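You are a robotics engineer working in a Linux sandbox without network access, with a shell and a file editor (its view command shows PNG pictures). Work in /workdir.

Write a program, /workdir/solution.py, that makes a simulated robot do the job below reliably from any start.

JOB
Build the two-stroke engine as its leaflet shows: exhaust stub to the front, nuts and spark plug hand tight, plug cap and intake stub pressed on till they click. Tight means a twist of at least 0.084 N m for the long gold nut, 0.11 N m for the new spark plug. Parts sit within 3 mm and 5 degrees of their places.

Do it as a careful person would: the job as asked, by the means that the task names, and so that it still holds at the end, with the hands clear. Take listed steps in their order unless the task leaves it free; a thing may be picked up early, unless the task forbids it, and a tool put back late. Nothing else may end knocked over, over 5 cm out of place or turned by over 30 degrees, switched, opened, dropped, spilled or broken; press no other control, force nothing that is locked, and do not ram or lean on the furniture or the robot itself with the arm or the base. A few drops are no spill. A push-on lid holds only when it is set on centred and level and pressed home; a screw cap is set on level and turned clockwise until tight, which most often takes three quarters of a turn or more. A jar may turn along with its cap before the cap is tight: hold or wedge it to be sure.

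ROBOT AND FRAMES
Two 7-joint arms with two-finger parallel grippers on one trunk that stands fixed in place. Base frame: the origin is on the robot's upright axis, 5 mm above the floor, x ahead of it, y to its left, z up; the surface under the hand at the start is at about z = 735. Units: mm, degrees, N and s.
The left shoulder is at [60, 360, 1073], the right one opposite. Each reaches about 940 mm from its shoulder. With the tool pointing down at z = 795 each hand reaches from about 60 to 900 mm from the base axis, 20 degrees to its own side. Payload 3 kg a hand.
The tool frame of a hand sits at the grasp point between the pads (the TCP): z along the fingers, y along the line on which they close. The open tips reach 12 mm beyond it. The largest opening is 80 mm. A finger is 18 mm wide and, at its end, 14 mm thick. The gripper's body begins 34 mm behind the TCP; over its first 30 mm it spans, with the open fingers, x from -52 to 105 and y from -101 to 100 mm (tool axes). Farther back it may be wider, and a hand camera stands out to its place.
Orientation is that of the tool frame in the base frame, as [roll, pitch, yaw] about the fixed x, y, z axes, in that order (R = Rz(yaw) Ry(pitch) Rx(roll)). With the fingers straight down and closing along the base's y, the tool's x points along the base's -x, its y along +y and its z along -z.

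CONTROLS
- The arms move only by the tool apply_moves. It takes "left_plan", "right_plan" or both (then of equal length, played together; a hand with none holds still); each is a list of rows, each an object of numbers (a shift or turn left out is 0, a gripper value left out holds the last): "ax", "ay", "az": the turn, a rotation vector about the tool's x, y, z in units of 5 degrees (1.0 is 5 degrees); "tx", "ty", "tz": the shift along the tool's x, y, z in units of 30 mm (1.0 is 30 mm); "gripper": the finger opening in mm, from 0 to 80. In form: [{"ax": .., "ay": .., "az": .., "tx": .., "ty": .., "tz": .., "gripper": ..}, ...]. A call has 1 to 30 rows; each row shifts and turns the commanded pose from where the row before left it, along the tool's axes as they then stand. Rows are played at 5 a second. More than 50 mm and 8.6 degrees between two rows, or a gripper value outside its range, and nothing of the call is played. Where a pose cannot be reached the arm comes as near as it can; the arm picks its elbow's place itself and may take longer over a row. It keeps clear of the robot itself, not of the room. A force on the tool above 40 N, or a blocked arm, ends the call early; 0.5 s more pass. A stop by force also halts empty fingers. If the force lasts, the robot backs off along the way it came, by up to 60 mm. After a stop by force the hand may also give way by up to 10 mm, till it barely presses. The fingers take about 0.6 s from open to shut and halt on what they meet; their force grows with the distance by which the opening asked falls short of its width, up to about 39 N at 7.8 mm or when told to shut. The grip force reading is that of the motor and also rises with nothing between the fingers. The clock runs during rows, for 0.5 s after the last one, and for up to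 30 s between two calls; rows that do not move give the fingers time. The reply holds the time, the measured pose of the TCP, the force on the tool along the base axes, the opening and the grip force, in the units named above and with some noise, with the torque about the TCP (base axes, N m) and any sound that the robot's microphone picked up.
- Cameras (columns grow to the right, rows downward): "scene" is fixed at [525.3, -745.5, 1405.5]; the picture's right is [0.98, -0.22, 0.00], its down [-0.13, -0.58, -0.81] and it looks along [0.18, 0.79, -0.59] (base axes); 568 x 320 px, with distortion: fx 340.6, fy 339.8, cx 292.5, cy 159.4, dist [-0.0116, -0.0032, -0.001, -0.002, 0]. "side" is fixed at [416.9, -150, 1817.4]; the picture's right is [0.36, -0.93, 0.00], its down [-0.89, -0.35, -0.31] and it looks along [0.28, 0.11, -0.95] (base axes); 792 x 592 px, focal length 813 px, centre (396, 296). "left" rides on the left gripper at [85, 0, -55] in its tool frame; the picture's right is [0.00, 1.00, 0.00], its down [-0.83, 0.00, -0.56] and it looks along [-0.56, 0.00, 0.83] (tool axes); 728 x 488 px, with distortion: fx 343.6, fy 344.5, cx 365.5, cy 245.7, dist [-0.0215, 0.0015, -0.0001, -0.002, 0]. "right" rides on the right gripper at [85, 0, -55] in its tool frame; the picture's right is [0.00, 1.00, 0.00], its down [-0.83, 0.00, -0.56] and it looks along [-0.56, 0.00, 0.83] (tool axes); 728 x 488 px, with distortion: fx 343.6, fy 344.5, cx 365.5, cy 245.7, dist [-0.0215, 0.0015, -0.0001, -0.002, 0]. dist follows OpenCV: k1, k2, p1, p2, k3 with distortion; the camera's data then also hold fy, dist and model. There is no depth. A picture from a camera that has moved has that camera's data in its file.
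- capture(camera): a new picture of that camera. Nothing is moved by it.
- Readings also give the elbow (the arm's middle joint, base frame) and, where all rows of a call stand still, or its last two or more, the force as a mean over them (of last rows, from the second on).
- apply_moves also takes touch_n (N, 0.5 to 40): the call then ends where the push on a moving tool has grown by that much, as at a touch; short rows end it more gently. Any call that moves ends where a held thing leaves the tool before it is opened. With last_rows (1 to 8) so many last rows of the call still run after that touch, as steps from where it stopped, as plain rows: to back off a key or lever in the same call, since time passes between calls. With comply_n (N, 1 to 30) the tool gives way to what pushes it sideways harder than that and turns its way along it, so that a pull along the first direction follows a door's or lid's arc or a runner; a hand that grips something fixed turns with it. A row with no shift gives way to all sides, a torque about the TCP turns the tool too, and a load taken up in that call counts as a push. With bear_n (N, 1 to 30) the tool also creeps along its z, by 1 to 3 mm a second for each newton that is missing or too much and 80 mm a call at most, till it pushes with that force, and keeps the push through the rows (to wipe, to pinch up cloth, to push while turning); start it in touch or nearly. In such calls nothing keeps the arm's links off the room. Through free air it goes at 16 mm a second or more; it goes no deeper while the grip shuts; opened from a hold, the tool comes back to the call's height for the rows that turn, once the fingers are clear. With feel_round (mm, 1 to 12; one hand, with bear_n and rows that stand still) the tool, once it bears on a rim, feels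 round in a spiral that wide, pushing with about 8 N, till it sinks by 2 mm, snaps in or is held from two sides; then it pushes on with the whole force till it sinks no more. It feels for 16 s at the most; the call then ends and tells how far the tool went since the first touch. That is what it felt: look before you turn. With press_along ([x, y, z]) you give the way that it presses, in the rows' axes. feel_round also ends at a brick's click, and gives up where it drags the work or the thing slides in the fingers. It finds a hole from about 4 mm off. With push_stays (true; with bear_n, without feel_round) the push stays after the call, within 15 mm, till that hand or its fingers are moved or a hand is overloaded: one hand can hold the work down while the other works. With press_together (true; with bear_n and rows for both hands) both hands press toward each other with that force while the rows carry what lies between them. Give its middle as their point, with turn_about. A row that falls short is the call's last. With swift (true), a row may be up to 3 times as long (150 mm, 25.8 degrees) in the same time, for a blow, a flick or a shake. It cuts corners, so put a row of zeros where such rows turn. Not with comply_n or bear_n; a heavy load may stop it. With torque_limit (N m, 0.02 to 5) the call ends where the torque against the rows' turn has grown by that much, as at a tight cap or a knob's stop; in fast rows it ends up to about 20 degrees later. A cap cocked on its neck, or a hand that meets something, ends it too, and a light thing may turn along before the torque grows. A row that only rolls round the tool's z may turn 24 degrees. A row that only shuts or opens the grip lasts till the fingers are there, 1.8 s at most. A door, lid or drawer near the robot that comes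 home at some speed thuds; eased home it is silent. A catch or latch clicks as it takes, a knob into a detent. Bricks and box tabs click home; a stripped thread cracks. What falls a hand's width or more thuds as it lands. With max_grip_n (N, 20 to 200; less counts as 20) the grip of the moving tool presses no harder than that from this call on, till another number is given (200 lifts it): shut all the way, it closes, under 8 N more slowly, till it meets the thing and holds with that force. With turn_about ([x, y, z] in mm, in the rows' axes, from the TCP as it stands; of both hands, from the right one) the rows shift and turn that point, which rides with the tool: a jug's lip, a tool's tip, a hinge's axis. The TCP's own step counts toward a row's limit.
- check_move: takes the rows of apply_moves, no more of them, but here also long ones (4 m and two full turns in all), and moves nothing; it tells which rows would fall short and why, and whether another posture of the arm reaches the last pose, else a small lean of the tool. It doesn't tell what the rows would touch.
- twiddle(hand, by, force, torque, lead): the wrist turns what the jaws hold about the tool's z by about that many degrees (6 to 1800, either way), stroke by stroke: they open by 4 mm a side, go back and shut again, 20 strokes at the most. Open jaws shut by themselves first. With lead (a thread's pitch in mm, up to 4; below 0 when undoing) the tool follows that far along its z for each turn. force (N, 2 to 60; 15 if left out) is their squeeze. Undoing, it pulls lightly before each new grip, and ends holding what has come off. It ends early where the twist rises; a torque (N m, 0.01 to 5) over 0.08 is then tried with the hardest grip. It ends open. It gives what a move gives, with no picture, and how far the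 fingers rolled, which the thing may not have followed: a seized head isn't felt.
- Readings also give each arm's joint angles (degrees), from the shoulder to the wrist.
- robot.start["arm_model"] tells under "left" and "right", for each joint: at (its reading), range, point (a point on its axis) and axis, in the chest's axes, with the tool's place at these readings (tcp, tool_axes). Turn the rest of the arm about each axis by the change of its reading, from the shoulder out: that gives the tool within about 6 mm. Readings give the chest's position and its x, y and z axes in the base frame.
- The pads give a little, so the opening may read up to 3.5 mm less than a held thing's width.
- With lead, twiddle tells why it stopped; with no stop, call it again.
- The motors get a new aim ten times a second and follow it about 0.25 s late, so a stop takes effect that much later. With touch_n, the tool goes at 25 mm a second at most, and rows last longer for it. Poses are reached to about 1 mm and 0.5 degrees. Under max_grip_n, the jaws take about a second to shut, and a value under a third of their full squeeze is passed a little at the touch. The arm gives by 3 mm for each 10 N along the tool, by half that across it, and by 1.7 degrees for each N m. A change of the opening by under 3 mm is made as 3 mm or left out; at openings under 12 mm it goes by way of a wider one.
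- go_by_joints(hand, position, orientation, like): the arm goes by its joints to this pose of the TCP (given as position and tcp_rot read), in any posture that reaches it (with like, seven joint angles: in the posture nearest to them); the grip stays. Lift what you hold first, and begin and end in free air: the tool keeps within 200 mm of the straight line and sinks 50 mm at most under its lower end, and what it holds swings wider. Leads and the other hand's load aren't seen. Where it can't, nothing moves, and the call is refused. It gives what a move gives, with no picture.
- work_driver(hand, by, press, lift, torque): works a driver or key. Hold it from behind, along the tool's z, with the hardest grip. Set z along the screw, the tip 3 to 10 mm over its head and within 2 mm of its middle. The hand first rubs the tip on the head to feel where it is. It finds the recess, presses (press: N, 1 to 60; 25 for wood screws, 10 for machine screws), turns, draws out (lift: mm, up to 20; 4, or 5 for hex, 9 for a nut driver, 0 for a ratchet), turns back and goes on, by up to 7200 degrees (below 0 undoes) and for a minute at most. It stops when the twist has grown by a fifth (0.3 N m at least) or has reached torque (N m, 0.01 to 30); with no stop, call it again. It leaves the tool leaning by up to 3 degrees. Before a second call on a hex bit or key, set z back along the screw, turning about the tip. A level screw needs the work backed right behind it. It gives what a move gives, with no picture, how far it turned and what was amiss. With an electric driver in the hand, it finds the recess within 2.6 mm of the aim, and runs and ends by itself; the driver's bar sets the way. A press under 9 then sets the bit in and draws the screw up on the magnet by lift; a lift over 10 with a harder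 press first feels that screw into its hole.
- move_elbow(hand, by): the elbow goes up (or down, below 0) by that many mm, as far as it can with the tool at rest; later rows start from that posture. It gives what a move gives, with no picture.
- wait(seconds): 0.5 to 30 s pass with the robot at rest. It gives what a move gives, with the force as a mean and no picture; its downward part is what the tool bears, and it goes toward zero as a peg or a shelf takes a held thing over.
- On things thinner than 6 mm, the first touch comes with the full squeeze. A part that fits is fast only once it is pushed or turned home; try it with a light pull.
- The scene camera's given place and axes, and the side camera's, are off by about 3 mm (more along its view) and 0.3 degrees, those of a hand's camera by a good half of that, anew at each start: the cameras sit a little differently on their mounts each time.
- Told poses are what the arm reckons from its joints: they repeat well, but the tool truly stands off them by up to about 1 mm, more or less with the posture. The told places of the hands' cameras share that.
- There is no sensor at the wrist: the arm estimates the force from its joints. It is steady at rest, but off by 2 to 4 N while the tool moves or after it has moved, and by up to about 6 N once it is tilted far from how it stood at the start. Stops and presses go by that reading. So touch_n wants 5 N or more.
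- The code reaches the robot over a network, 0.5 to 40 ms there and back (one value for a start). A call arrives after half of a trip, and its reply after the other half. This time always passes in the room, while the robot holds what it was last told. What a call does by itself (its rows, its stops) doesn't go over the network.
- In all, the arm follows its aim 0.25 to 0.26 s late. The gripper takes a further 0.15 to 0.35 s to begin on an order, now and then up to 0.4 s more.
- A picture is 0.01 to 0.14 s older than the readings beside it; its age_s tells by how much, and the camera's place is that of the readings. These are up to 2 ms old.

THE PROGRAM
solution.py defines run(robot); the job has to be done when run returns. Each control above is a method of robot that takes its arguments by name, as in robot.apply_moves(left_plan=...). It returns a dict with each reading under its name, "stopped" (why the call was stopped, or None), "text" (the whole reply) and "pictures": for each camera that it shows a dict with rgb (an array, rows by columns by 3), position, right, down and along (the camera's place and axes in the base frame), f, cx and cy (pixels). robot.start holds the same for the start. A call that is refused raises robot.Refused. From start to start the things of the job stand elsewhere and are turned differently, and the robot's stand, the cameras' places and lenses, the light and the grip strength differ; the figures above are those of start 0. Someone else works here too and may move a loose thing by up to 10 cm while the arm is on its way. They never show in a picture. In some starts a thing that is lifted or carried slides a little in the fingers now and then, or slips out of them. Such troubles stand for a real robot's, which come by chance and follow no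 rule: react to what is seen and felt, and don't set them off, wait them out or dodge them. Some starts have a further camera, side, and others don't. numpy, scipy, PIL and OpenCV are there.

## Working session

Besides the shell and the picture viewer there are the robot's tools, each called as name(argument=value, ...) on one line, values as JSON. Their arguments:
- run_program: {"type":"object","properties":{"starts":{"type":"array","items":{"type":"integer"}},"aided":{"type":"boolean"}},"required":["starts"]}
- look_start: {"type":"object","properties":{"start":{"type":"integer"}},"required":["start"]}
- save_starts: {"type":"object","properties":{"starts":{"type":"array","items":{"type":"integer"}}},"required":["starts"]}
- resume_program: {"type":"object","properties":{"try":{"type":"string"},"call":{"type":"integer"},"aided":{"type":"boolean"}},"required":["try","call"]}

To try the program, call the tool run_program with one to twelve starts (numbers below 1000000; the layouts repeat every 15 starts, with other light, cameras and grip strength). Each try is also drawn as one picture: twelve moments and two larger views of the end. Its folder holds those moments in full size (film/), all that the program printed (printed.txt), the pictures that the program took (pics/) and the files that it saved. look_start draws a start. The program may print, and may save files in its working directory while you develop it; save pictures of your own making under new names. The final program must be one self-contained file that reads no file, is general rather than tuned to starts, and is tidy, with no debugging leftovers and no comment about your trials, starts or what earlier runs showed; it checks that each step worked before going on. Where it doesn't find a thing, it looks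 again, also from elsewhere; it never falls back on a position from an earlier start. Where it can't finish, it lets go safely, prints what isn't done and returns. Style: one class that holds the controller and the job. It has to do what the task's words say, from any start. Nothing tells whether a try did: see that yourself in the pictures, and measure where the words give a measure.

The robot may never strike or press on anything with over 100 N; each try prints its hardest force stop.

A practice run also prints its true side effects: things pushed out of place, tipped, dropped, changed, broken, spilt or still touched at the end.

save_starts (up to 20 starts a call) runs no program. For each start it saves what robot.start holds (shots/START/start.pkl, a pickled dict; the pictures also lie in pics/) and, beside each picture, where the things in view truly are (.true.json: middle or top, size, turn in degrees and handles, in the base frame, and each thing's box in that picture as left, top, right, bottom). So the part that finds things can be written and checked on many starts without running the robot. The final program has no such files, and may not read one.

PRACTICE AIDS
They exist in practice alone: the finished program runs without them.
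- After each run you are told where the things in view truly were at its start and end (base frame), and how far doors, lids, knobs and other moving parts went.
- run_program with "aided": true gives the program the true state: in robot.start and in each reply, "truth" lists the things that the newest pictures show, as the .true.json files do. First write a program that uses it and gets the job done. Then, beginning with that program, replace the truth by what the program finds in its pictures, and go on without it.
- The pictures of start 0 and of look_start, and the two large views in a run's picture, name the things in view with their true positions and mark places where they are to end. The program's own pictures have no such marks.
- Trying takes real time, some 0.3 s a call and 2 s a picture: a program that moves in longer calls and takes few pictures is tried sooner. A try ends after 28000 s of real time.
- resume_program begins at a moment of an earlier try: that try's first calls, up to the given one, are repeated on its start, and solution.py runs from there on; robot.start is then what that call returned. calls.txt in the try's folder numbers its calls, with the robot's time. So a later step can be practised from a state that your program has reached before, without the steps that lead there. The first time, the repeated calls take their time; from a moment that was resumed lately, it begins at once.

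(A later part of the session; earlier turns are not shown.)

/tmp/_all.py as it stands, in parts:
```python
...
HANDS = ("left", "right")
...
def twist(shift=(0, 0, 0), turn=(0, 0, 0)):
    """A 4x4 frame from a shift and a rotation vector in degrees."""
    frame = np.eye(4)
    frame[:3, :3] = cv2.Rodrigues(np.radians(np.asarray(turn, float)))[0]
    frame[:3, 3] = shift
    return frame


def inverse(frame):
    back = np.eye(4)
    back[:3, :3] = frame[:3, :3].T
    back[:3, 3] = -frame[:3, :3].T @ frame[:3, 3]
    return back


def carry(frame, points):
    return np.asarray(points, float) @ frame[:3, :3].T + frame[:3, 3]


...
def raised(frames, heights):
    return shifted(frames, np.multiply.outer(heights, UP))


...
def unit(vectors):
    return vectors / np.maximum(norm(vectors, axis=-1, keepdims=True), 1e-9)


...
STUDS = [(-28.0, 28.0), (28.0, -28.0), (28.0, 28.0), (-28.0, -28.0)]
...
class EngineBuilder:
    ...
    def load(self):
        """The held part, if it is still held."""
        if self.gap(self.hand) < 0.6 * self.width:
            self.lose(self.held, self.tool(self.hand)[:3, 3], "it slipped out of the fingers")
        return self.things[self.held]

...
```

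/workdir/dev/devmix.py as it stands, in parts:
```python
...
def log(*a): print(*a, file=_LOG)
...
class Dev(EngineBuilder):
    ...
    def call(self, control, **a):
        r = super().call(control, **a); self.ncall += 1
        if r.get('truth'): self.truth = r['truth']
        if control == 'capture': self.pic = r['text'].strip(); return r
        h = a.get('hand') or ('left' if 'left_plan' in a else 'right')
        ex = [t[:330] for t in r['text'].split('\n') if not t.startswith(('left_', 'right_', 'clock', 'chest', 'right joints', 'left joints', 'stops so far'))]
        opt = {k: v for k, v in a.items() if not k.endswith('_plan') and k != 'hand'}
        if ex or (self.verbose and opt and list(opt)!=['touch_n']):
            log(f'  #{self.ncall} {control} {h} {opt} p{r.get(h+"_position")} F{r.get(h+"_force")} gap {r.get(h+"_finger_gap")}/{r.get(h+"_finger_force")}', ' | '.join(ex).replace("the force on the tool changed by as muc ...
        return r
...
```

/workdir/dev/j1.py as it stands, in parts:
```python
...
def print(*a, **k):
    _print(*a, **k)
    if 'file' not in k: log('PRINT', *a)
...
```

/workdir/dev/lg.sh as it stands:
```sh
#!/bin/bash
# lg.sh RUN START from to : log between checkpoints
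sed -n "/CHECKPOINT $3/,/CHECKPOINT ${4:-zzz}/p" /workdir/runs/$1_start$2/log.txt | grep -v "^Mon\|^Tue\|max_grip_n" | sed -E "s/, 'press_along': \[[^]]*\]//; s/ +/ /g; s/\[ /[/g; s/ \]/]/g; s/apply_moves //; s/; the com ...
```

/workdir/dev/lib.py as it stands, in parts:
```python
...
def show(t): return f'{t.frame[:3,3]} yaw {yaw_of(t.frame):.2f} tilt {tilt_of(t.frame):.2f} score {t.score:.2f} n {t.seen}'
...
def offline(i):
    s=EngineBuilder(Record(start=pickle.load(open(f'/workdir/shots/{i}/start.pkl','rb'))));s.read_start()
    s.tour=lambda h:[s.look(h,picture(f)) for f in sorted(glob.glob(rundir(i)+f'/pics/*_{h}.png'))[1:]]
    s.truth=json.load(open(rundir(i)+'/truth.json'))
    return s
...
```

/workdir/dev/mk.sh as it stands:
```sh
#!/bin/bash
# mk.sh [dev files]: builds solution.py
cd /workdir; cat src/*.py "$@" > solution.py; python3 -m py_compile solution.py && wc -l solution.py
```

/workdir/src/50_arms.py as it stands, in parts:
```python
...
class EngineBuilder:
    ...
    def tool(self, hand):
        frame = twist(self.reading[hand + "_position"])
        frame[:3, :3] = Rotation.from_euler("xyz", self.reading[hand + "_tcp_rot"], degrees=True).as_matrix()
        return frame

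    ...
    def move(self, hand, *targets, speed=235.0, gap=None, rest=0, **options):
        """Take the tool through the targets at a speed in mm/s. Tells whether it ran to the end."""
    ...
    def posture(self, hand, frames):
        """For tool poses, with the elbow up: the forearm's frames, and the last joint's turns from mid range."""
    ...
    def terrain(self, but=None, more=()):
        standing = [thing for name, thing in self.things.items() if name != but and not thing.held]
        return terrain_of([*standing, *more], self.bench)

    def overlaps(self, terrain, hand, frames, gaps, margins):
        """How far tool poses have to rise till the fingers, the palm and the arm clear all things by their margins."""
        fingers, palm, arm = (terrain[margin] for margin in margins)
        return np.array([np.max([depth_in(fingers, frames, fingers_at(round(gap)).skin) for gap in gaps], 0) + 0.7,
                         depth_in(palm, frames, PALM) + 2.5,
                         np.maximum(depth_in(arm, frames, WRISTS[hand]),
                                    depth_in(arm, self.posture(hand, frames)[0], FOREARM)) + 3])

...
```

View /workdir/view/a.png

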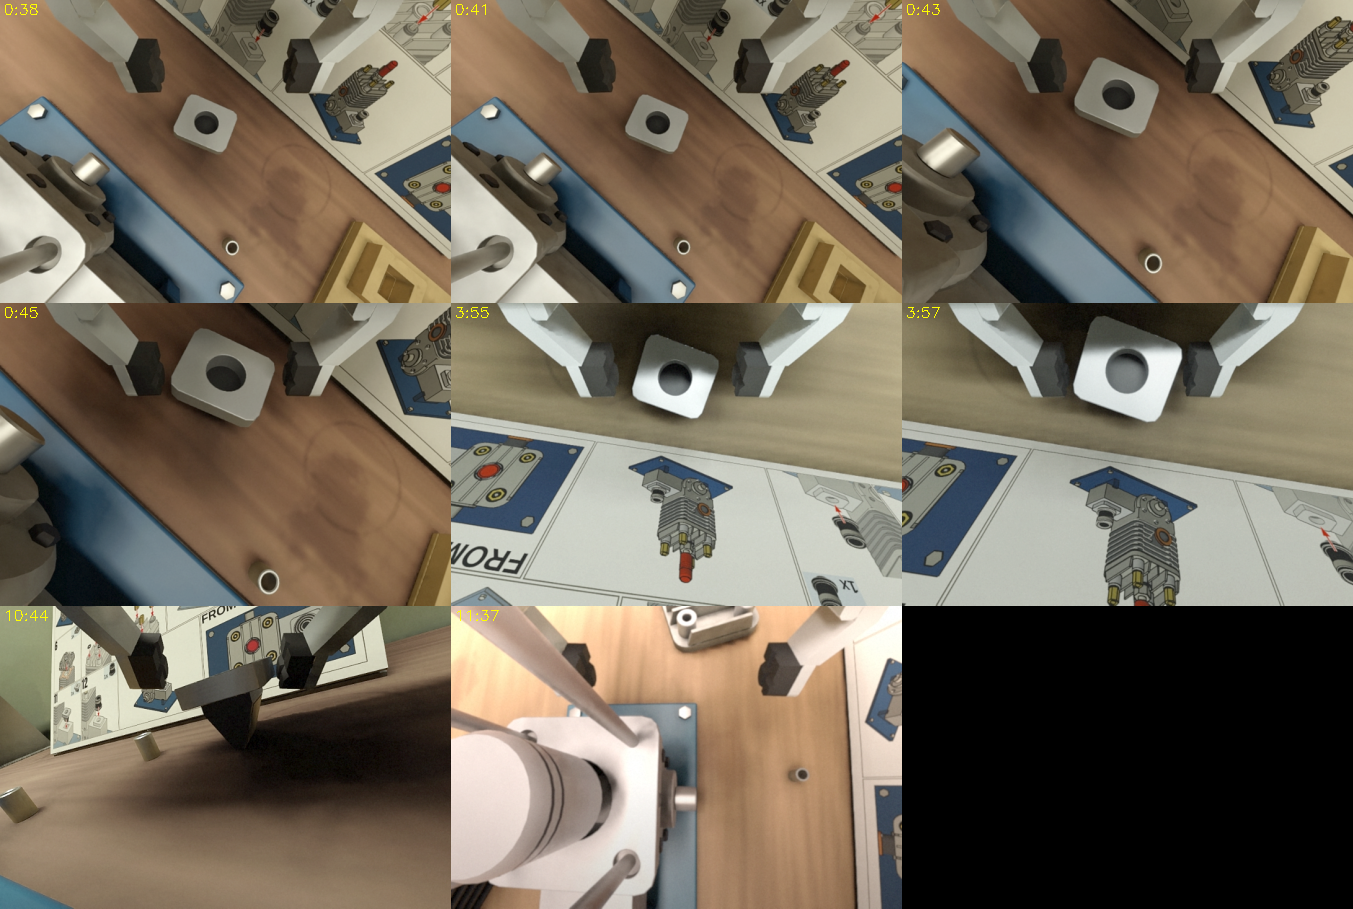

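View /workdir/runs/017_start0/film.png

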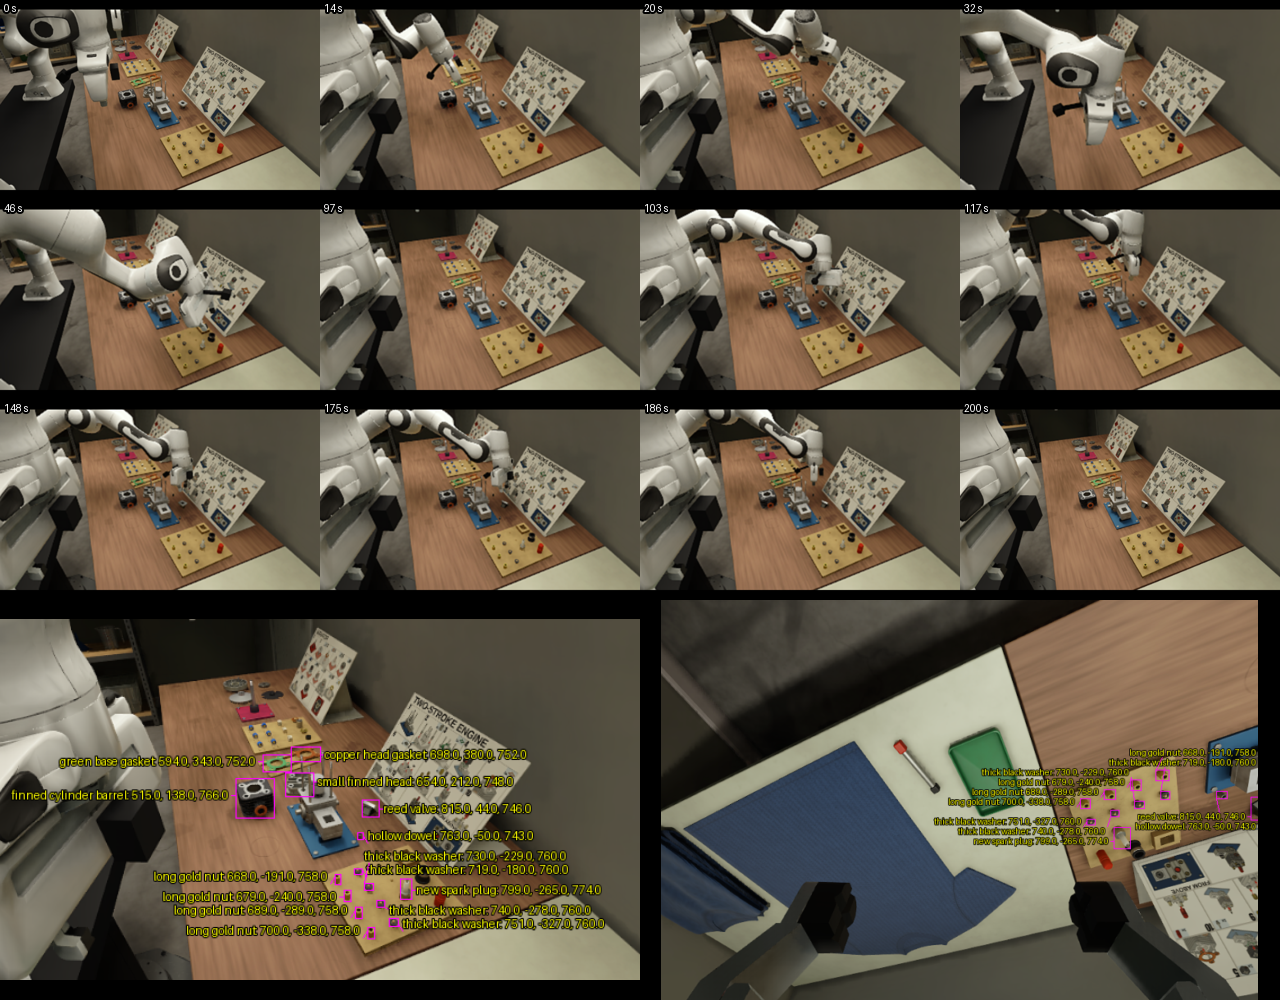

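```bash
cd /workdir; sed -n '30,45p' runs/017_start10/calls.txt | cut -c1-260; ls runs/017_start10/film runs/017_start3/film; cat runs/017_start10/printed.txt | tail -5; python3 -c "
import pickle;s=pickle.load(open('shots/0/start.pkl','rb'));m=s['arm_model']
for h in m:
  for k in m[h]: print(h,k,m[h][k])
"
```

```text
30 49.3 s capture
31 81.5 s apply_moves
32 83.2 s apply_moves
33 83.2 s capture
34 84.3 s apply_moves
35 85.2 s apply_moves
36 100.0 s apply_moves
37 100.0 s capture
38 101.0 s apply_moves
39 101.9 s apply_moves
40 101.9 s capture
41 104.5 s apply_moves
42 104.5 s capture
43 106.3 s apply_moves
44 106.3 s capture
45 107.7 s apply_moves
runs/017_start10/film:
00_0s.png
01_14s.png
02_20s.png
03_32s.png
04_41s.png
05_82s.png
06_100s.png
07_112s.png
08_118s.png
09_149s.png
10_159s.png
11_168s.png

runs/017_start3/film:
00_0s.png
01_14s.png
02_26s.png
03_32s.png
04_44s.png
05_58s.png
06_100s.png
07_130s.png
08_165s.png
09_175s.png
10_218s.png
11_236s.png
The reed valve: the hand could not get at it.
The reed valve: the fingers did not close on it.
The reed valve: no hand can get at it.
FAILED TypeError("Dev.load() missing 1 required positional argument: 'path'")
fitted 0
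left at [21.7, -8.11, 5.23, 117.17, 0.74, 70.95, 26.68]
left range [[-164.0, 164.0], [-99.0, 99.0], [-164.0, 164.0], [6.0, 174.0], [-164.0, 164.0], [-33.0, 179.0], [-209.0, 119.0]]
left point [[60.0, 360.0, 0.0], [60.0, 360.0, 0.0], [18.6, 376.5, 312.8], [91.4, 339.4, 324.4], [439.4, 163.7, 276.8], [439.4, 163.7, 276.8], [518.0, 124.3, 169.8]]
left axis [[0.0, 0.0, -1.0], [0.3698, 0.9291, 0.0], [0.1311, -0.0522, -0.99], [0.4521, 0.8919, 0.0129], [-0.8448, 0.4235, 0.327], [0.4484, 0.8938, 0.0007], [0.0003, -0.0009, 1.0]]
left slides [False, False, False, False, False, False, False]
left tcp [518.0, 124.4, 69.8]
left tool_axes [[-1.0, -0.0007, 0.0003], [-0.0007, 1.0, 0.0009], [-0.0003, 0.0009, -1.0]]
right at [8.71, -25.22, 5.72, 141.71, 2.96, 63.42, 12.69]
right range [[-164.0, 164.0], [-99.0, 99.0], [-164.0, 164.0], [6.0, 174.0], [-164.0, 164.0], [-33.0, 179.0], [-209.0, 119.0]]
right point [[60.0, -360.0, 0.0], [60.0, -360.0, 0.0], [-73.1, -380.4, 285.9], [-0.9, -361.0, 320.9], [369.3, -273.8, 222.8], [369.3, -273.8, 222.8], [455.1, -254.3, 115.8]]
right axis [[0.0, 0.0, 1.0], [-0.1513, 0.9885, 0.0], [-0.4212, -0.0645, 0.9047], [-0.2397, 0.9699, -0.0424], [0.8726, 0.1961, -0.4473], [-0.2174, 0.9761, 0.0037], [-0.0006, 0.0037, -1.0]]
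right slides [False, False, False, False, False, False, False]
right tcp [455.0, -253.9, 15.8]
right tool_axes [[-1.0, 0.0023, 0.0006], [0.0023, 1.0, 0.0037], [-0.0006, 0.0037, -1.0]]
```

```bash
cd /workdir; cat > dev/e1.py <<'E'
def run(robot):
    s = Dev(robot); out = []
    def keep(tag):
        r = s.reading; out.append((tag, {k: v for k, v in r.items() if k not in ('pictures', 'truth')})); log(tag, r['text'])
    keep('start')
    h = max(HANDS, key=lambda h: s.tool(h)[0, 3])
    s.call('capture', camera='scene')
    s.move(h, raised(s.aim[h], 30), speed=50, rest=1); keep('up')
    for by in (100, 30, -30, 60):
        s.call('move_elbow', hand=h, by=by); keep(f'elbow {by}')
    s.move(h, raised(s.aim[h], 60), speed=50, rest=1); keep('up')
    s.move(h, raised(s.aim[h], -70), speed=50, rest=1, touch_n=7); keep('down')
    s.move(h, rest=15); keep('rest')
    pickle.dump(out, open('out.pkl', 'wb'))
E
dev/mk.sh dev/devmix.py dev/e1.py
```

```text
1587 solution.py
```

resume_program(try="017_start10", call=35)

```text
start 10: the program ran to its end; ended at 101 s after 9 calls; force stops 1, the hardest at 46 N; side effects: none; picture: runs/018_start10/film.png
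truly, at the start (base frame, mm): green base gasket middle [580.0, 348.0, 763.0], turned -82.0 degrees; copper head gasket middle [689.0, 363.0, 763.0], turned -82.0 degrees; finned cylinder barrel middle [553.0, 180.0, 777.0], turned -44.0 degrees; small finned head middle [715.0, 216.0, 759.0], turned 122.0 degrees; hollow dowel middle [788.0, 66.0, 754.0], turned 26.0 degrees; hollow dowel middle [851.0, 38.0, 754.0], turned -85.0 degrees; thick black washer middle [770.0, -179.0, 771.0], turned -83.0 degrees; thick black washer middle [776.0, -229.0, 771.0], turned -83.0 degrees; thick black washer middle [782.0, -278.0, 771.0], turned -83.0 degrees; thick black washer middle [789.0, -328.0, 771.0], turned -83.0 degrees; reed valve middle [868.0, -22.0, 763.0], turned -165.0 degrees; long gold nut middle [718.0, -186.0, 769.0], turned -83.0 degrees; long gold nut middle [725.0, -235.0, 769.0], turned -83.0 degrees; long gold nut middle [731.0, -285.0, 769.0], turned -83.0 degrees; long gold nut middle [737.0, -334.0, 769.0], turned -83.0 degrees; new spark plug middle [842.0, -271.0, 785.0], turned -83.0 degrees
truly, at the end (base frame, mm): green base gasket middle [580.0, 348.0, 763.0], turned -82.0 degrees; copper head gasket middle [689.0, 363.0, 763.0], turned -82.0 degrees; finned cylinder barrel middle [553.0, 180.0, 777.0], turned -44.0 degrees; small finned head middle [715.0, 216.0, 759.0], turned 122.0 degrees; hollow dowel middle [788.0, 66.0, 754.0], turned 26.0 degrees; hollow dowel middle [851.0, 38.0, 754.0], turned -85.0 degrees; thick black washer middle [770.0, -179.0, 771.0], turned -83.0 degrees; thick black washer middle [776.0, -229.0, 771.0], turned -83.0 degrees; thick black washer middle [782.0, -278.0, 771.0], turned -83.0 degrees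; thick black washer middle [789.0, -328.0, 771.0], turned -83.0 degrees; reed valve middle [868.0, -22.0, 763.0], turned -165.0 degrees; long gold nut middle [718.0, -186.0, 769.0], turned -83.0 degrees; long gold nut middle [725.0, -235.0, 769.0], turned -83.0 degrees; long gold nut middle [731.0, -285.0, 769.0], turned -83.0 degrees; long gold nut middle [737.0, -334.0, 769.0], turned -83.0 degrees; new spark plug middle [842.0, -271.0, 785.0], turned -83.0 degrees
```

resume_program(try="017_start3", call=46)

```text
start 3: the program ran to its end; ended at 148 s after 9 calls; force stops 0; side effects: none; picture: runs/019_start3/film.png
truly, at the start (base frame, mm): green base gasket middle [813.0, 275.0, 764.0], turned -98.0 degrees; copper head gasket middle [922.0, 260.0, 764.0], turned -98.0 degrees; finned cylinder barrel middle [524.0, 114.0, 778.0], turned 118.0 degrees; small finned head middle [764.0, 159.0, 760.0], turned -80.0 degrees; hollow dowel middle [751.0, -31.0, 755.0], turned 75.0 degrees; hollow dowel middle [537.0, -33.0, 755.0], turned 10.0 degrees; thick black washer middle [535.0, -197.0, 772.0], turned -97.0 degrees; thick black washer middle [530.0, -246.0, 772.0], turned -97.0 degrees; thick black washer middle [524.0, -296.0, 772.0], turned -97.0 degrees; thick black washer middle [518.0, -346.0, 772.0], turned -97.0 degrees; reed valve middle [829.0, -116.0, 764.0], turned -110.0 degrees; long gold nut middle [484.0, -191.0, 770.0], turned -96.0 degrees; long gold nut middle [478.0, -240.0, 770.0], turned -97.0 degrees; long gold nut middle [472.0, -290.0, 770.0], turned -97.0 degrees; long gold nut middle [466.0, -340.0, 770.0], turned -97.0 degrees; new spark plug middle [583.0, -303.0, 787.0], turned -97.0 degrees
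truly, at the end (base frame, mm): green base gasket middle [813.0, 275.0, 764.0], turned -98.0 degrees; copper head gasket middle [922.0, 260.0, 764.0], turned -98.0 degrees; finned cylinder barrel middle [524.0, 114.0, 778.0], turned 118.0 degrees; small finned head middle [764.0, 159.0, 760.0], turned -80.0 degrees; hollow dowel middle [751.0, -31.0, 755.0], turned 75.0 degrees; hollow dowel middle [537.0, -33.0, 755.0], turned 10.0 degrees; thick black washer middle [535.0, -197.0, 772.0], turned -97.0 degrees; thick black washer middle [530.0, -246.0, 772.0], turned -97.0 degrees; thick black washer middle [524.0, -296.0, 772.0], turned -97.0 degrees; thick black washer middle [518.0, -346.0, 772.0], turned -97.0 degrees; reed valve middle [829.0, -116.0, 764.0], turned -110.0 degrees; long gold nut middle [484.0, -191.0, 770.0], turned -96.0 degrees; long gold nut middle [478.0, -240.0, 770.0], turned -97.0 degrees; long gold nut middle [472.0, -290.0, 770.0], turned -97.0 degrees; long gold nut middle [466.0, -340.0, 770.0], turned -97.0 degrees; new spark plug middle [583.0, -303.0, 787.0], turned -97.0 degrees
```

resume_program(try="017_start0", call=66)

```text
start 0: the program ran to its end; ended at 171 s after 9 calls; force stops 0; side effects: none; picture: runs/020_start0/film.png
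truly, at the start (base frame, mm): green base gasket middle [594.0, 343.0, 752.0], turned -70.0 degrees; copper head gasket middle [698.0, 380.0, 752.0], turned -70.0 degrees; finned cylinder barrel middle [515.0, 138.0, 766.0], turned 10.0 degrees; small finned head middle [654.0, 212.0, 748.0], turned -102.0 degrees; hollow dowel middle [782.0, 155.0, 743.0], turned 56.0 degrees; hollow dowel middle [763.0, -50.0, 743.0], turned 81.0 degrees; thick black washer middle [719.0, -180.0, 760.0], turned -78.0 degrees; thick black washer middle [730.0, -229.0, 760.0], turned -78.0 degrees; thick black washer middle [740.0, -278.0, 760.0], turned -78.0 degrees; thick black washer middle [751.0, -327.0, 760.0], turned -78.0 degrees; reed valve middle [804.0, 37.0, 752.0], turned -60.0 degrees; long gold nut middle [668.0, -191.0, 758.0], turned -78.0 degrees; long gold nut middle [679.0, -240.0, 758.0], turned -78.0 degrees; long gold nut middle [689.0, -289.0, 758.0], turned -78.0 degrees; long gold nut middle [700.0, -338.0, 758.0], turned -78.0 degrees; new spark plug middle [799.0, -265.0, 774.0], turned -78.0 degrees
truly, at the end (base frame, mm): green base gasket middle [594.0, 343.0, 752.0], turned -70.0 degrees; copper head gasket middle [698.0, 380.0, 752.0], turned -70.0 degrees; finned cylinder barrel middle [515.0, 138.0, 766.0], turned 10.0 degrees; small finned head middle [654.0, 212.0, 748.0], turned -102.0 degrees; hollow dowel middle [782.0, 155.0, 743.0], turned 56.0 degrees; hollow dowel middle [763.0, -50.0, 743.0], turned 81.0 degrees; thick black washer middle [719.0, -180.0, 760.0], turned -78.0 degrees; thick black washer middle [730.0, -229.0, 760.0], turned -78.0 degrees; thick black washer middle [740.0, -278.0, 760.0], turned -78.0 degrees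; thick black washer middle [751.0, -327.0, 760.0], turned -78.0 degrees; reed valve middle [815.0, 44.0, 746.0], turned -52.0 degrees; long gold nut middle [668.0, -191.0, 758.0], turned -78.0 degrees; long gold nut middle [679.0, -240.0, 758.0], turned -78.0 degrees; long gold nut middle [689.0, -289.0, 758.0], turned -78.0 degrees; long gold nut middle [700.0, -338.0, 758.0], turned -78.0 degrees; new spark plug middle [799.0, -265.0, 774.0], turned -78.0 degrees
```

```bash
cd /workdir; cat > /tmp/e1.py <<'E'
exec(open('/workdir/dev/lib.py').read())
def chain(m,q,n):
    T=np.eye(4)
    for j in range(n):
        p=np.array(m['point'][j]);T=T@twist(p)@twist(turn=np.array(m['axis'][j])*(q[j]-m['at'][j]))@twist(-p)
    return T
for run,i,ck,h in (('018',10,30,'right'),('019',3,39,'right'),('020',0,34,'left')):
    s=offline(i);s.__dict__.update(pickle.load(open(f'/workdir/runs/017_start{i}/ck{ck}.pkl','rb')));m=s.armm[h]
    print('START',i,show(s.things['crankcase']))
    for tag,r in pickle.load(open(f'/workdir/runs/{run}_start{i}/out.pkl','rb')):
        s.reading=r;q=r[h+'_joint angles'];T=chain(m,q,5);W=carry(T,m['point'][5])+[0,0,1073.1];E=np.array(r[h+'_elbow']);S=s.shoulder[h]
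        n=unit(np.cross(W-S,E-S));fa=s.posture(h,s.tool(h))[0];hinge=T[:3,:3]@m['axis'][5]
        print(tag,q,'swivel %.1f'%np.degrees(np.arcsin(n[2])),'werr',W-fa[:3,3],'herr %.1f'%np.degrees(np.arccos(min(1,abs(hinge@fa[:3,2])))),r[h+'_position'],r[h+'_force'],[t[:150] for t in r['text'].split('\n') if not t.startswith(('left_','right_','clock','chest','hardest','stops','right joints','left joints'))])
        if tag=='start':
            al=unit(T[:3,:3]@m['axis'][4]);al*=np.sign(al@(W-S));hinge*=np.sign(hinge@fa[:3,2]);F=np.eye(4);F[:3]=np.c_[al,np.cross(hinge,al),hinge,W]
            st=carry(s.things['crankcase'].frame,np.c_[STUDS,[197]*4])
            print('  studs in true forearm',carry(inverse(F),st).round().tolist(),'\n  in model',carry(inverse(fa),st).round().tolist(),'\n  in tool',carry(inverse(s.tool(h)),st).round().tolist(),s.overlaps(s.terrain('reed'),h,s.tool(h),[52],(1,9,9)))
E
OMP_NUM_THREADS=1 python3 /tmp/e1.py
```

```text
START 10 [704.2   34.75 746.34] yaw -77.80 tilt 0.00 score 0.94 n 6354
start [7.3, 65.6, 19.7, 63.2, -66.5, 13.7, -114.8] swivel -18.0 werr [ 16.59 -13.86  12.95] herr 17.2 [861.2, -29.3, 865.5] [0.6, 1.9, -0.8] ['stopped in row 1 (right hand): the force on the tool passed its limit at 46 N (the readings are from after the stop); the commanded pose is now the me']
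  studs in true forearm [[119.0, -157.0, 92.0], [62.0, -102.0, 93.0], [106.0, -113.0, 60.0], [75.0, -146.0, 125.0]] 
  in model [[96.0, -143.0, 111.0], [48.0, -82.0, 95.0], [89.0, -108.0, 68.0], [55.0, -116.0, 139.0]] 
  in tool [[-45.0, -123.0, -129.0], [-74.0, -63.0, -171.0], [-35.0, -68.0, -131.0], [-84.0, -118.0, -169.0]] [-97.84 -96.18 -94.63]
up [6.8, 61.9, 20.2, 65.7, -66.1, 14.4, -115.1] swivel -18.2 werr [ 17.82 -14.98  14.69] herr 18.1 [860.7, -28.7, 896.0] [0.1, 3.1, -2.0] []
elbow 100 [10.9, 60.6, 13.4, 66.8, -57.4, 11.4, -118.4] swivel -11.7 werr [ 14.28 -12.44  10.97] herr 15.1 [860.6, -28.6, 896.3] [0.1, 2.5, -1.8] ['right hand out of reach, approached as far as the arm can: row 1']
elbow 30 [17.1, 59.2, 3.9, 68.9, -42.5, 7.5, -125.9] swivel -3.2 werr [ 6.92 -7.14  5.63] herr 7.9 [860.7, -28.8, 896.4] [-1.2, 1.5, -1.1] ['right hand out of reach, approached as far as the arm can: row 1']
elbow -30 [-1.6, 66.1, 35.7, 64.6, -82.1, 21.5, -111.7] swivel -32.3 werr [ 21.84 -17.79  17.63] herr 22.0 [860.9, -29.2, 897.2] [0.9, 1.6, -2.0] []
elbow 60 [16.5, 59.3, 4.7, 68.8, -44.1, 7.8, -124.9] swivel -3.9 werr [ 7.94 -8.46  5.3 ] herr 8.8 [860.2, -28.4, 896.6] [0.4, 0.6, -2.4] ['right hand out of reach, approached as far as the arm can: row 1']
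up [15.1, 52.7, 7.6, 72.1, -40.4, 11.5, -129.8] swivel -6.1 werr [ 11.4  -14.33   8.46] herr 13.1 [860.0, -28.9, 956.5] [1.2, 1.5, 0.0] []
down [17.6, 60.4, 3.1, 68.1, -42.3, 7.0, -125.5] swivel -2.5 werr [ 5.31 -5.8   4.52] herr 6.5 [861.1, -28.1, 886.8] [0.1, 2.7, -0.8] []
rest [17.6, 60.4, 3.1, 68.1, -42.3, 7.0, -125.6] swivel -2.5 werr [ 5.29 -5.68  4.47] herr 6.6 [861.2, -28.3, 886.9] [0.1, 2.8, -0.7] []
START 3 [664.18 -25.97 747.22] yaw -97.97 tilt 0.00 score 0.93 n 6397
start [24.6, 50.0, -9.6, 86.1, -12.1, 14.6, 31.5] swivel 7.3 werr [-4.52  7.47 -3.07] herr 6.7 [825.2, -126.2, 862.3] [1.6, 0.3, -0.8] ['the right forearm leant on something, up to 39 N', 'stopped in row 1 (right hand): the arm was blocked (forearm on something outside); the commanded pose is now the measured one']
  studs in true forearm [[91.0, -75.0, 142.0], [41.0, -15.0, 129.0], [78.0, -43.0, 98.0], [54.0, -47.0, 173.0]] 
  in model [[103.0, -85.0, 137.0], [51.0, -26.0, 133.0], [87.0, -49.0, 97.0], [68.0, -61.0, 173.0]] 
  in tool [[68.0, 124.0, -137.0], [121.0, 76.0, -171.0], [74.0, 69.0, -142.0], [115.0, 132.0, -166.0]] [-99.15 -86.76 -13.62]
up [24.5, 46.7, -9.2, 87.0, -11.9, 17.1, 30.7] swivel 6.6 werr [-3.69  6.72 -2.68] herr 5.4 [825.3, -126.3, 892.6] [-0.8, 0.3, -0.9] []
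elbow 100 [24.5, 46.7, -9.2, 87.0, -11.9, 17.0, 30.7] swivel 6.6 werr [-3.79  6.62 -2.58] herr 5.4 [825.4, -126.2, 892.5] [-0.9, 0.3, -0.9] ['right hand out of reach, approached as far as the arm can: row 1']
elbow 30 [24.5, 46.7, -9.2, 87.0, -11.9, 17.0, 30.7] swivel 6.6 werr [-3.7   6.64 -2.59] herr 5.5 [825.3, -126.2, 892.5] [-0.9, 0.2, -0.9] ['right hand out of reach, approached as far as the arm can: row 1']
elbow -30 [46.3, 53.8, -34.6, 85.2, 35.5, 20.6, 0.8] swivel 27.2 werr [-13.83  50.43  -7.7 ] herr 34.9 [825.3, -126.2, 892.2] [-0.5, -0.5, -2.6] []
elbow 60 [28.4, 47.2, -13.5, 87.2, -4.3, 16.6, 25.9] swivel 9.7 werr [-6.75 14.3  -3.94] herr 10.4 [825.3, -126.7, 892.4] [1.0, -0.2, -2.4] ['right hand out of reach, approached as far as the arm can: row 1']
up [28.5, 41.3, -13.5, 87.9, -4.5, 21.8, 24.7] swivel 8.8 werr [-5.07 10.07 -3.32] herr 7.9 [825.2, -126.3, 952.0] [1.0, -0.5, -2.7] []
down [28.2, 48.2, -13.4, 87.0, -4.3, 15.8, 26.0] swivel 10.0 werr [-6.95 13.4  -3.69] herr 10.7 [825.2, -126.3, 882.1] [0.1, 1.0, -1.0] []
rest [28.2, 48.2, -13.4, 87.0, -4.3, 15.8, 26.0] swivel 10.0 werr [-6.94 13.39 -3.78] herr 10.7 [825.2, -126.3, 882.2] [0.1, 0.9, -1.1] []
START 0 [671.46  42.58 735.6 ] yaw -81.01 tilt 0.00 score 0.92 n 6407
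start [6.2, 71.7, 26.7, 55.0, -11.5, 47.4, -20.0] swivel 25.2 werr [ 4.22 15.58 -4.76] herr 11.3 [806.5, 38.2, 785.0] [-1.8, -0.8, -3.2] ['the left forearm leant on something, up to 49 N', 'stopped in row 2 (left hand): the arm was blocked (forearm on something outside); the commanded pose is now the measured one']
  studs in true forearm [[31.0, -37.0, 47.0], [26.0, -65.0, 121.0], [62.0, -33.0, 93.0], [-5.0, -69.0, 75.0]] 
  in model [[24.0, -42.0, 31.0], [6.0, -77.0, 99.0], [47.0, -43.0, 82.0], [-17.0, -76.0, 48.0]] 
  in tool [[69.0, -75.0, -159.0], [65.0, -153.0, -142.0], [28.0, -110.0, -141.0], [105.0, -118.0, -160.0]] [-27.23   1.45   8.54]
up [5.5, 68.1, 27.1, 57.5, -11.2, 48.6, -19.3] swivel 24.9 werr [ 4.63 15.74 -4.76] herr 11.5 [805.7, 37.9, 813.8] [0.4, 0.0, -0.7] ['the left forearm leant on something, up to 9 N']
elbow 100 [9.2, 66.6, 20.5, 57.6, -3.1, 48.2, -22.5] swivel 18.8 werr [ 2.93 10.68 -3.05] herr 8.3 [805.5, 37.6, 813.6] [0.2, -1.7, -1.0] ['left hand out of reach, approached as far as the arm can: row 1']
elbow 30 [9.1, 66.6, 20.4, 57.6, -3.1, 48.2, -22.5] swivel 18.5 werr [ 3.23 11.84 -3.38] herr 8.2 [805.8, 38.2, 813.7] [0.2, -0.8, -1.4] ['left hand out of reach, approached as far as the arm can: row 1']
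elbow -30 [-2.2, 73.6, 43.0, 56.2, -30.8, 51.7, -12.0] swivel 41.0 werr [ 9.86 25.97 -6.89] herr 18.6 [806.1, 38.5, 813.5] [0.5, -1.7, 0.0] []
elbow 60 [9.9, 66.4, 19.1, 57.5, -1.5, 48.2, -23.2] swivel 17.3 werr [ 2.7  10.28 -2.94] herr 7.7 [806.0, 38.2, 813.7] [1.1, -1.3, -1.4] ['left hand out of reach, approached as far as the arm can: row 1']
up [9.1, 60.2, 19.6, 60.0, -1.1, 51.9, -22.1] swivel 16.8 werr [ 2.92 10.73 -3.85] herr 7.4 [806.0, 38.4, 874.1] [-0.9, -0.3, -0.4] []
down [10.1, 67.6, 18.9, 56.9, -1.5, 47.7, -23.4] swivel 17.2 werr [ 2.46 10.46 -3.56] herr 7.6 [805.9, 38.1, 803.3] [0.6, -1.1, -1.0] []
rest [10.1, 67.6, 18.9, 56.9, -1.5, 47.7, -23.4] swivel 17.2 werr [ 2.36 10.45 -3.56] herr 7.6 [806.0, 38.1, 803.3] [0.4, -0.9, -0.8] []
```

```bash
cd /workdir; sed -i "s/'stops so far'))/'stops so far', 'hardest press'))/" dev/devmix.py; echo 'RESUME=None;UPTO=None;ONLY=["dowel 1","dowel 2","reed","stub"]' > dev/opt.py; dev/mk.sh dev/devmix.py dev/opt.py dev/j1.py
```

```text
1631 solution.py
```

run_program(starts=[4,5,2], aided=true)

```text
start 4: the program ran to its end; ended at 185 s after 81 calls; force stops 0; side effects: none; picture: runs/021_start4/film.png
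truly, at the start (base frame, mm): green base gasket middle [737.0, 361.0, 751.0], turned -92.0 degrees; copper head gasket middle [847.0, 357.0, 751.0], turned -92.0 degrees; finned cylinder barrel middle [441.0, 60.0, 766.0], turned -67.0 degrees; small finned head middle [751.0, 224.0, 748.0], turned 167.0 degrees; hollow dowel middle [598.0, -367.0, 742.0], turned -87.0 degrees; hollow dowel middle [778.0, -396.0, 742.0], turned 44.0 degrees; thick black washer middle [645.0, -150.0, 759.0], turned -106.0 degrees; thick black washer middle [631.0, -198.0, 759.0], turned -106.0 degrees; thick black washer middle [617.0, -246.0, 759.0], turned -106.0 degrees; thick black washer middle [604.0, -294.0, 759.0], turned -106.0 degrees; reed valve middle [781.0, -26.0, 751.0], turned 92.0 degrees; long gold nut middle [595.0, -135.0, 758.0], turned -106.0 degrees; long gold nut middle [581.0, -184.0, 758.0], turned -106.0 degrees; long gold nut middle [567.0, -232.0, 758.0], turned -106.0 degrees; long gold nut middle [554.0, -280.0, 758.0], turned -106.0 degrees; new spark plug middle [675.0, -262.0, 774.0], turned -106.0 degrees
truly, at the end (base frame, mm): green base gasket middle [737.0, 361.0, 751.0], turned -92.0 degrees; copper head gasket middle [847.0, 357.0, 751.0], turned -92.0 degrees; finned cylinder barrel middle [441.0, 60.0, 766.0], turned -67.0 degrees; small finned head middle [751.0, 224.0, 748.0], turned 167.0 degrees; hollow dowel middle [583.0, -88.0, 740.0], turned 91.0 degrees; hollow dowel middle [778.0, -396.0, 742.0], turned 44.0 degrees; thick black washer middle [645.0, -150.0, 759.0], turned -106.0 degrees; thick black washer middle [631.0, -198.0, 759.0], turned -106.0 degrees; thick black washer middle [617.0, -246.0, 759.0], turned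 -106.0 degrees; thick black washer middle [604.0, -294.0, 759.0], turned -106.0 degrees; reed valve middle [781.0, -26.0, 751.0], turned 92.0 degrees; long gold nut middle [595.0, -135.0, 758.0], turned -106.0 degrees; long gold nut middle [581.0, -184.0, 758.0], turned -106.0 degrees; long gold nut middle [567.0, -232.0, 758.0], turned -106.0 degrees; long gold nut middle [554.0, -280.0, 758.0], turned -106.0 degrees; new spark plug middle [675.0, -262.0, 774.0], turned -106.0 degrees
The dowel: it slipped out of the fingers.
The dowel: no hand can get at it.
The dowel: no hand can get at it.
The dowel: no hand can get at it.
The dowel: no hand can get at it.
The dowel: no hand can get at it.
The dowel: no hand can get at it.
FAILED Setback('no hand can get at it')
fitted 0

start 5: the program ran to its end; ended at 335 s after 210 calls; force stops 0; side effects: none; picture: runs/021_start5/film.png
truly, at the start (base frame, mm): green base gasket middle [630.0, 527.0, 764.0], turned -91.0 degrees; copper head gasket middle [740.0, 526.0, 764.0], turned -91.0 degrees; finned cylinder barrel middle [730.0, 396.0, 778.0], turned 89.0 degrees; small finned head middle [499.0, 226.0, 760.0], turned 70.0 degrees; hollow dowel middle [819.0, 152.0, 755.0], turned -17.0 degrees; hollow dowel middle [796.0, 194.0, 755.0], turned -142.0 degrees; thick black washer middle [637.0, -36.0, 772.0], turned -87.0 degrees; thick black washer middle [640.0, -86.0, 772.0], turned -87.0 degrees; thick black washer middle [643.0, -136.0, 772.0], turned -87.0 degrees; thick black washer middle [646.0, -186.0, 772.0], turned -87.0 degrees; reed valve middle [526.0, 97.0, 764.0], turned 128.0 degrees; long gold nut middle [585.0, -39.0, 770.0], turned -87.0 degrees; long gold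 nut middle [588.0, -89.0, 770.0], turned -87.0 degrees; long gold nut middle [591.0, -139.0, 770.0], turned -87.0 degrees; long gold nut middle [594.0, -189.0, 770.0], turned -87.0 degrees; new spark plug middle [703.0, -133.0, 786.0], turned -87.0 degrees
truly, at the end (base frame, mm): green base gasket middle [630.0, 527.0, 764.0], turned -91.0 degrees; copper head gasket middle [740.0, 526.0, 764.0], turned -91.0 degrees; finned cylinder barrel middle [730.0, 396.0, 778.0], turned 89.0 degrees; small finned head middle [499.0, 226.0, 760.0], turned 70.0 degrees; hollow dowel middle [688.0, 162.0, 842.0], turned -93.0 degrees; hollow dowel middle [629.0, 214.0, 843.0], turned 163.0 degrees; thick black washer middle [637.0, -36.0, 772.0], turned -87.0 degrees; thick black washer middle [640.0, -86.0, 772.0], turned -87.0 degrees; thick black washer middle [643.0, -136.0, 772.0], turned -87.0 degrees; thick black washer middle [646.0, -186.0, 772.0], turned -87.0 degrees; reed valve middle [663.0, 106.0, 810.0], turned -87.0 degrees; long gold nut middle [585.0, -39.0, 770.0], turned -87.0 degrees; long gold nut middle [588.0, -89.0, 770.0], turned -87.0 degrees; long gold nut middle [591.0, -139.0, 770.0], turned -87.0 degrees; long gold nut middle [594.0, -189.0, 770.0], turned -87.0 degrees; new spark plug middle [703.0, -133.0, 786.0], turned -87.0 degrees
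fitted 4

start 2: the program ran to its end; ended at 311 s after 187 calls; force stops 0; side effects: none; picture: runs/021_start2/film.png
truly, at the start (base frame, mm): green base gasket middle [550.0, 398.0, 758.0], turned -78.0 degrees; copper head gasket middle [658.0, 421.0, 758.0], turned -78.0 degrees; finned cylinder barrel middle [543.0, 139.0, 773.0], turned 119.0 degrees; small finned head middle [680.0, 280.0, 755.0], turned -52.0 degrees; hollow dowel middle [752.0, -340.0, 749.0], turned -17.0 degrees; hollow dowel middle [776.0, 82.0, 749.0], turned -141.0 degrees; thick black washer middle [708.0, -104.0, 766.0], turned -74.0 degrees; thick black washer middle [722.0, -152.0, 766.0], turned -74.0 degrees; thick black washer middle [736.0, -200.0, 766.0], turned -74.0 degrees; thick black washer middle [749.0, -248.0, 766.0], turned -74.0 degrees; reed valve middle [509.0, -18.0, 758.0], turned -26.0 degrees; long gold nut middle [658.0, -118.0, 765.0], turned -74.0 degrees; long gold nut middle [672.0, -166.0, 765.0], turned -74.0 degrees; long gold nut middle [686.0, -214.0, 765.0], turned -74.0 degrees; long gold nut middle [699.0, -262.0, 765.0], turned -74.0 degrees; new spark plug middle [793.0, -183.0, 781.0], turned -74.0 degrees
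truly, at the end (base frame, mm): green base gasket middle [550.0, 398.0, 758.0], turned -78.0 degrees; copper head gasket middle [658.0, 421.0, 758.0], turned -78.0 degrees; finned cylinder barrel middle [543.0, 139.0, 773.0], turned 119.0 degrees; small finned head middle [680.0, 280.0, 755.0], turned -52.0 degrees; hollow dowel middle [642.0, 105.0, 838.0], turned -73.0 degrees; hollow dowel middle [710.0, 63.0, 838.0], turned -6.0 degrees; thick black washer middle [708.0, -104.0, 766.0], turned -74.0 degrees; thick black washer middle [722.0, -152.0, 766.0], turned -74.0 degrees; thick black washer middle [736.0, -200.0, 766.0], turned -74.0 degrees; thick black washer middle [749.0, -248.0, 766.0], turned -74.0 degrees; reed valve middle [695.0, 3.0, 804.0], turned -76.0 degrees; long gold nut middle [658.0, -118.0, 765.0], turned -74.0 degrees; long gold nut middle [672.0, -166.0, 765.0], turned -74.0 degrees; long gold nut middle [686.0, -214.0, 765.0], turned -74.0 degrees; long gold nut middle [699.0, -262.0, 765.0], turned -74.0 degrees; new spark plug middle [793.0, -183.0, 781.0], turned -74.0 degrees
fitted 4
```

```bash
cd /workdir; for s in 4 5; do echo "=== $s"; W=200 dev/lg.sh 021 $s survey | grep -v '^ *File\|^    \|Traceback' | head -$((s==4?12:90)); done; cd dev; grep capture ../runs/021_start4/calls.txt | awk '{printf $1" "}'
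```

```text
=== 4
CHECKPOINT survey call 34 clock 85.0
CHECKPOINT dowel 1 call 34 clock 85.0
PLAN dowel 1 right c3 det0 tilt 0 grip 0 yaw -165 turn -29 span 464 open 20 0s
 at [598.5 -366.93 734.23] yaw 15.00 tilt 0.00 score 0.75 n 322 
 hold #48 [0.26 0.01 -15.66] r[0.37 0.19 0.1] 0.69/55 LOOSE 9.6
 #50 right {} p[683.1, 6.4, 961.2] F[-0.5, 0.2, -0.5] gap 0.0/29.7 heard: thud, thud | row 12: the held thing left the tool
 LOSE #50 dowel 1 [683.1 6.4 961.2] [([583.0, -88.0, 740.0], 91.0, 90), ([778.0, -396.0, 742.0], 44.0, 0)]
PRINT The dowel: it slipped out of the fingers.
 guide #51 h -1.2 [28.15 27.97 86.27] r[-0. -0.01 -0.] 0.28/67
 guide #55 h -1.7 [28.09 28.03 85.83] r[-0.28 -0.05 -0.] 0.25/129
 LOSE #55 dowel 1 [687.69 19.43 822.17] [([583.0, -88.0, 740.0], 91.0, 90), ([778.0, -396.0, 742.0], 44.0, 0)]
CHECKPOINT search call 55 clock 109.7
=== 5
CHECKPOINT survey call 42 clock 114.9
CHECKPOINT dowel 1 call 42 clock 114.9
PLAN dowel 1 left c16 det1 tilt 9 grip 7 yaw -166 turn 69 span 716 open 25 CRAMPED 5s
 at [819.23 151.82 746.9] yaw -0.00 tilt 0.00 score 0.84 n 436 wrist err [1.27 6.18 -0.84] hinge err 4
 hold #59 [6.15 -0.37 -17.45] r[-0.01 -8.18 -0.06] 0.78/52 firm 9.4
 hold #63 [5.89 -0.03 -17.61] r[0.01 -7.9 -0.08] 0.83/56 firm 9.4
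 hold #68 [5.87 -0.03 -17.62] r[0.01 -7.89 -0.08] 0.75/56 firm 9.4
 line_up ([260. -185. 0.] r[0. -0. 26.33], drop 0.0)
 #69 left {touch_n: 6} p[488.4, -80.4, 764.8] F[1.7, -2.0, 2.3] gap 9.4/39.4 row 4: TOUCH
 lower -0.5 [-0.37 -0.02 -0.52] r[-0.19 0.01 0.04]
PLAN dowel 1 left c3 det0 tilt 0 grip 0 yaw 120 turn 31 span 540 open 20 0s
 at [489.67 -83.01 746.81] yaw -60.00 tilt 0.00 score 0.84 n 321 
 hold #85 [0.19 -0.21 -16.34] r[-0. -0.19 0.] 0.85/56 firm 9.4
 hold #89 [0.39 -0.45 -16.33] r[-0.02 -0.49 0.1] 0.70/51 firm 9.4
 hold #94 [0.42 -0.52 -16.33] r[-0.02 -0.53 0.13] 0.68/53 firm 9.4
 line_up ([28.16 27.83 87.32] r[-0. -0. 15.1], drop 60.2)
 #96 left {touch_n: 6} p[688.0, 161.5, 940.7] F[4.5, -2.7, -0.9] gap 9.4/39.7 row 5: TOUCH
 #97 left {bear_n: 9, feel_round: 3} p[688.7, 161.4, 909.5] F[0.7, -3.0, 0.1] gap 9.4/40.1 the left tool went since the first touch: [0.6, -0.3, 0.0] | row 5: it sank and bears again, or is held from 
 lower 58.8 [0.49 0.33 58.8] r[-0.22 -0.03 -0.03]
 guide #101 h 0.5 [27.77 28.8 87.95] r[0.72 -0.04 0.] 0.69/71
CHECKPOINT dowel 2 call 101 clock 189.9
PLAN dowel 2 left c6 det0 tilt 12 grip 12 yaw -150 turn 83 span 707 open 20 0s
 at [796.46 193.47 746.86] yaw 30.00 tilt 0.00 score 0.81 n 321 
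 hold #114 [2.26 -0.54 -15.8] r[-0.02 -11.84 -0.01] 0.74/52 firm 9.7
 line_up None
 hold #118 [2.06 -0.08 -15.85] r[0.04 -11.57 -0.25] 0.67/55 firm 9.7
 hold #122 [2.17 -0.15 -15.83] r[0.04 -11.75 -0.22] 0.72/53 firm 9.7
 line_up ([260. -185. 0.] r[0. -0. 26.33], drop 0.0)
 #123 left {touch_n: 6} p[491.1, -85.0, 762.9] F[2.6, 1.2, 1.0] gap 9.7/40.0 row 4: TOUCH
 lower -0.1 [0.49 -0.04 -0.1] r[0.01 -0.05 -0.33]
PLAN dowel 2 left c3 det0 tilt 0 grip 0 yaw 120 turn 31 span 540 open 20 0s
 at [490.52 -84.23 746.96] yaw -60.00 tilt 0.00 score 0.82 n 323 
 hold #140 [-0.13 -0.06 -15.81] r[0. -0.25 0.] 0.75/55 firm 9.7
 hold #144 [0.08 -0.54 -15.8] r[-0.02 -0.85 0.07] 0.70/52 firm 9.7
 hold #147 [0.23 -0.61 -15.79] r[-0.04 -1.19 0.42] 0.72/52 firm 9.7
 line_up ([-27.96 -28.13 87.43] r[0. 0. 60.02], drop 60.7)
 lower 60.3 [0.59 0.17 60.32] r[0.16 -0.3 0.33]
 guide #153 h 2.6 [-28.05 -28.07 90.12] r[0.29 0.39 -0.] 0.73/74
CHECKPOINT reed call 153 clock 249.1
PLAN reed right c5 det0 tilt 24 grip 24 yaw -53 turn 12 span 592 open 48 0s
 at [525.58 97.39 746.19] yaw 127.70 tilt 0.01 score 0.87 n 501 
 hold #164 [13.51 0.04 -34.26] r[-0. -24.39 0.02] 0.76/131 firm 35.3
 hold #168 [13.49 -0.02 -34.26] r[0.01 -24.38 -0.06] 0.72/132 firm 35.3
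 hold #172 [13.5 -0.03 -34.25] r[0.03 -24.38 -0.13] 0.72/132 firm 35.3
 line_up ([82.29 0.21 44.24] r[0. -0. -0.02], drop 3.4)
 lower 3.7 [0.56 -0.1 3.74] r[0.09 0.02 -0.03]
 guide #178 h -1.5 [83.45 0.06 43.78] r[-0.41 -0.36 -0.25] 0.84/138
CHECKPOINT stub call 178 clock 285.1
PLAN stub right c1 det0 tilt 12 grip 12 yaw -147 turn -28 span 630 open 38 0s
 at [765.93 -103.83 756.12] yaw 33.24 tilt 0.03 score 0.74 n 649 
 hold #190 [-5.22 -0.04 -31.45] r[-0.01 11.86 0.] 0.65/166 firm 25.2
 hold #193 [-5.17 -0.08 -31.46] r[0. 11.84 0.] 0.63/166 firm 25.2
 hold #197 [-5.29 -0.07 -31.43] r[0. 11.9 -0.] 0.66/166 firm 25.2
 line_up ([81.96 0.64 72.4] r[0. -0. 149.83], drop 0.0)
 #198 right {touch_n: 6} p[663.7, 104.1, 854.2] F[0.5, -2.0, 2.6] gap 25.2/40.1 row 6: TOUCH
 #199 right {bear_n: 9, feel_round: 3} p[660.3, 104.4, 854.5] F[1.5, -0.8, 1.0] gap 24.5/39.7 the right tool went since the first touch: [-4.1, -0.5, 0.4] | row 5: it sank and bears again, or is held 
 lower 2.9 [-1.69 2.18 3.21] r[-0.88 -0. 0.31]
 #200 right {bear_n: 30} p[661.0, 104.5, 853.0] F[-3.4, -4.5, 29.1] gap 24.8/40.3 heard: snap
 guide #204 h 1.5 [83. -1. 72.29] r[0.91 1.16 -0.24] 0.48/218
 guide #209 h -0.3 [82.04 0.48 70.45] r[1.72 0.37 -0.25] 0.58/399
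PRINT fitted 4
3 5 7 9 11 13 15 18 20 22 24 26 28 30 32 34 37 41 44 48 51 53 55 57 59 61 64 67 70 74 78 80 
```

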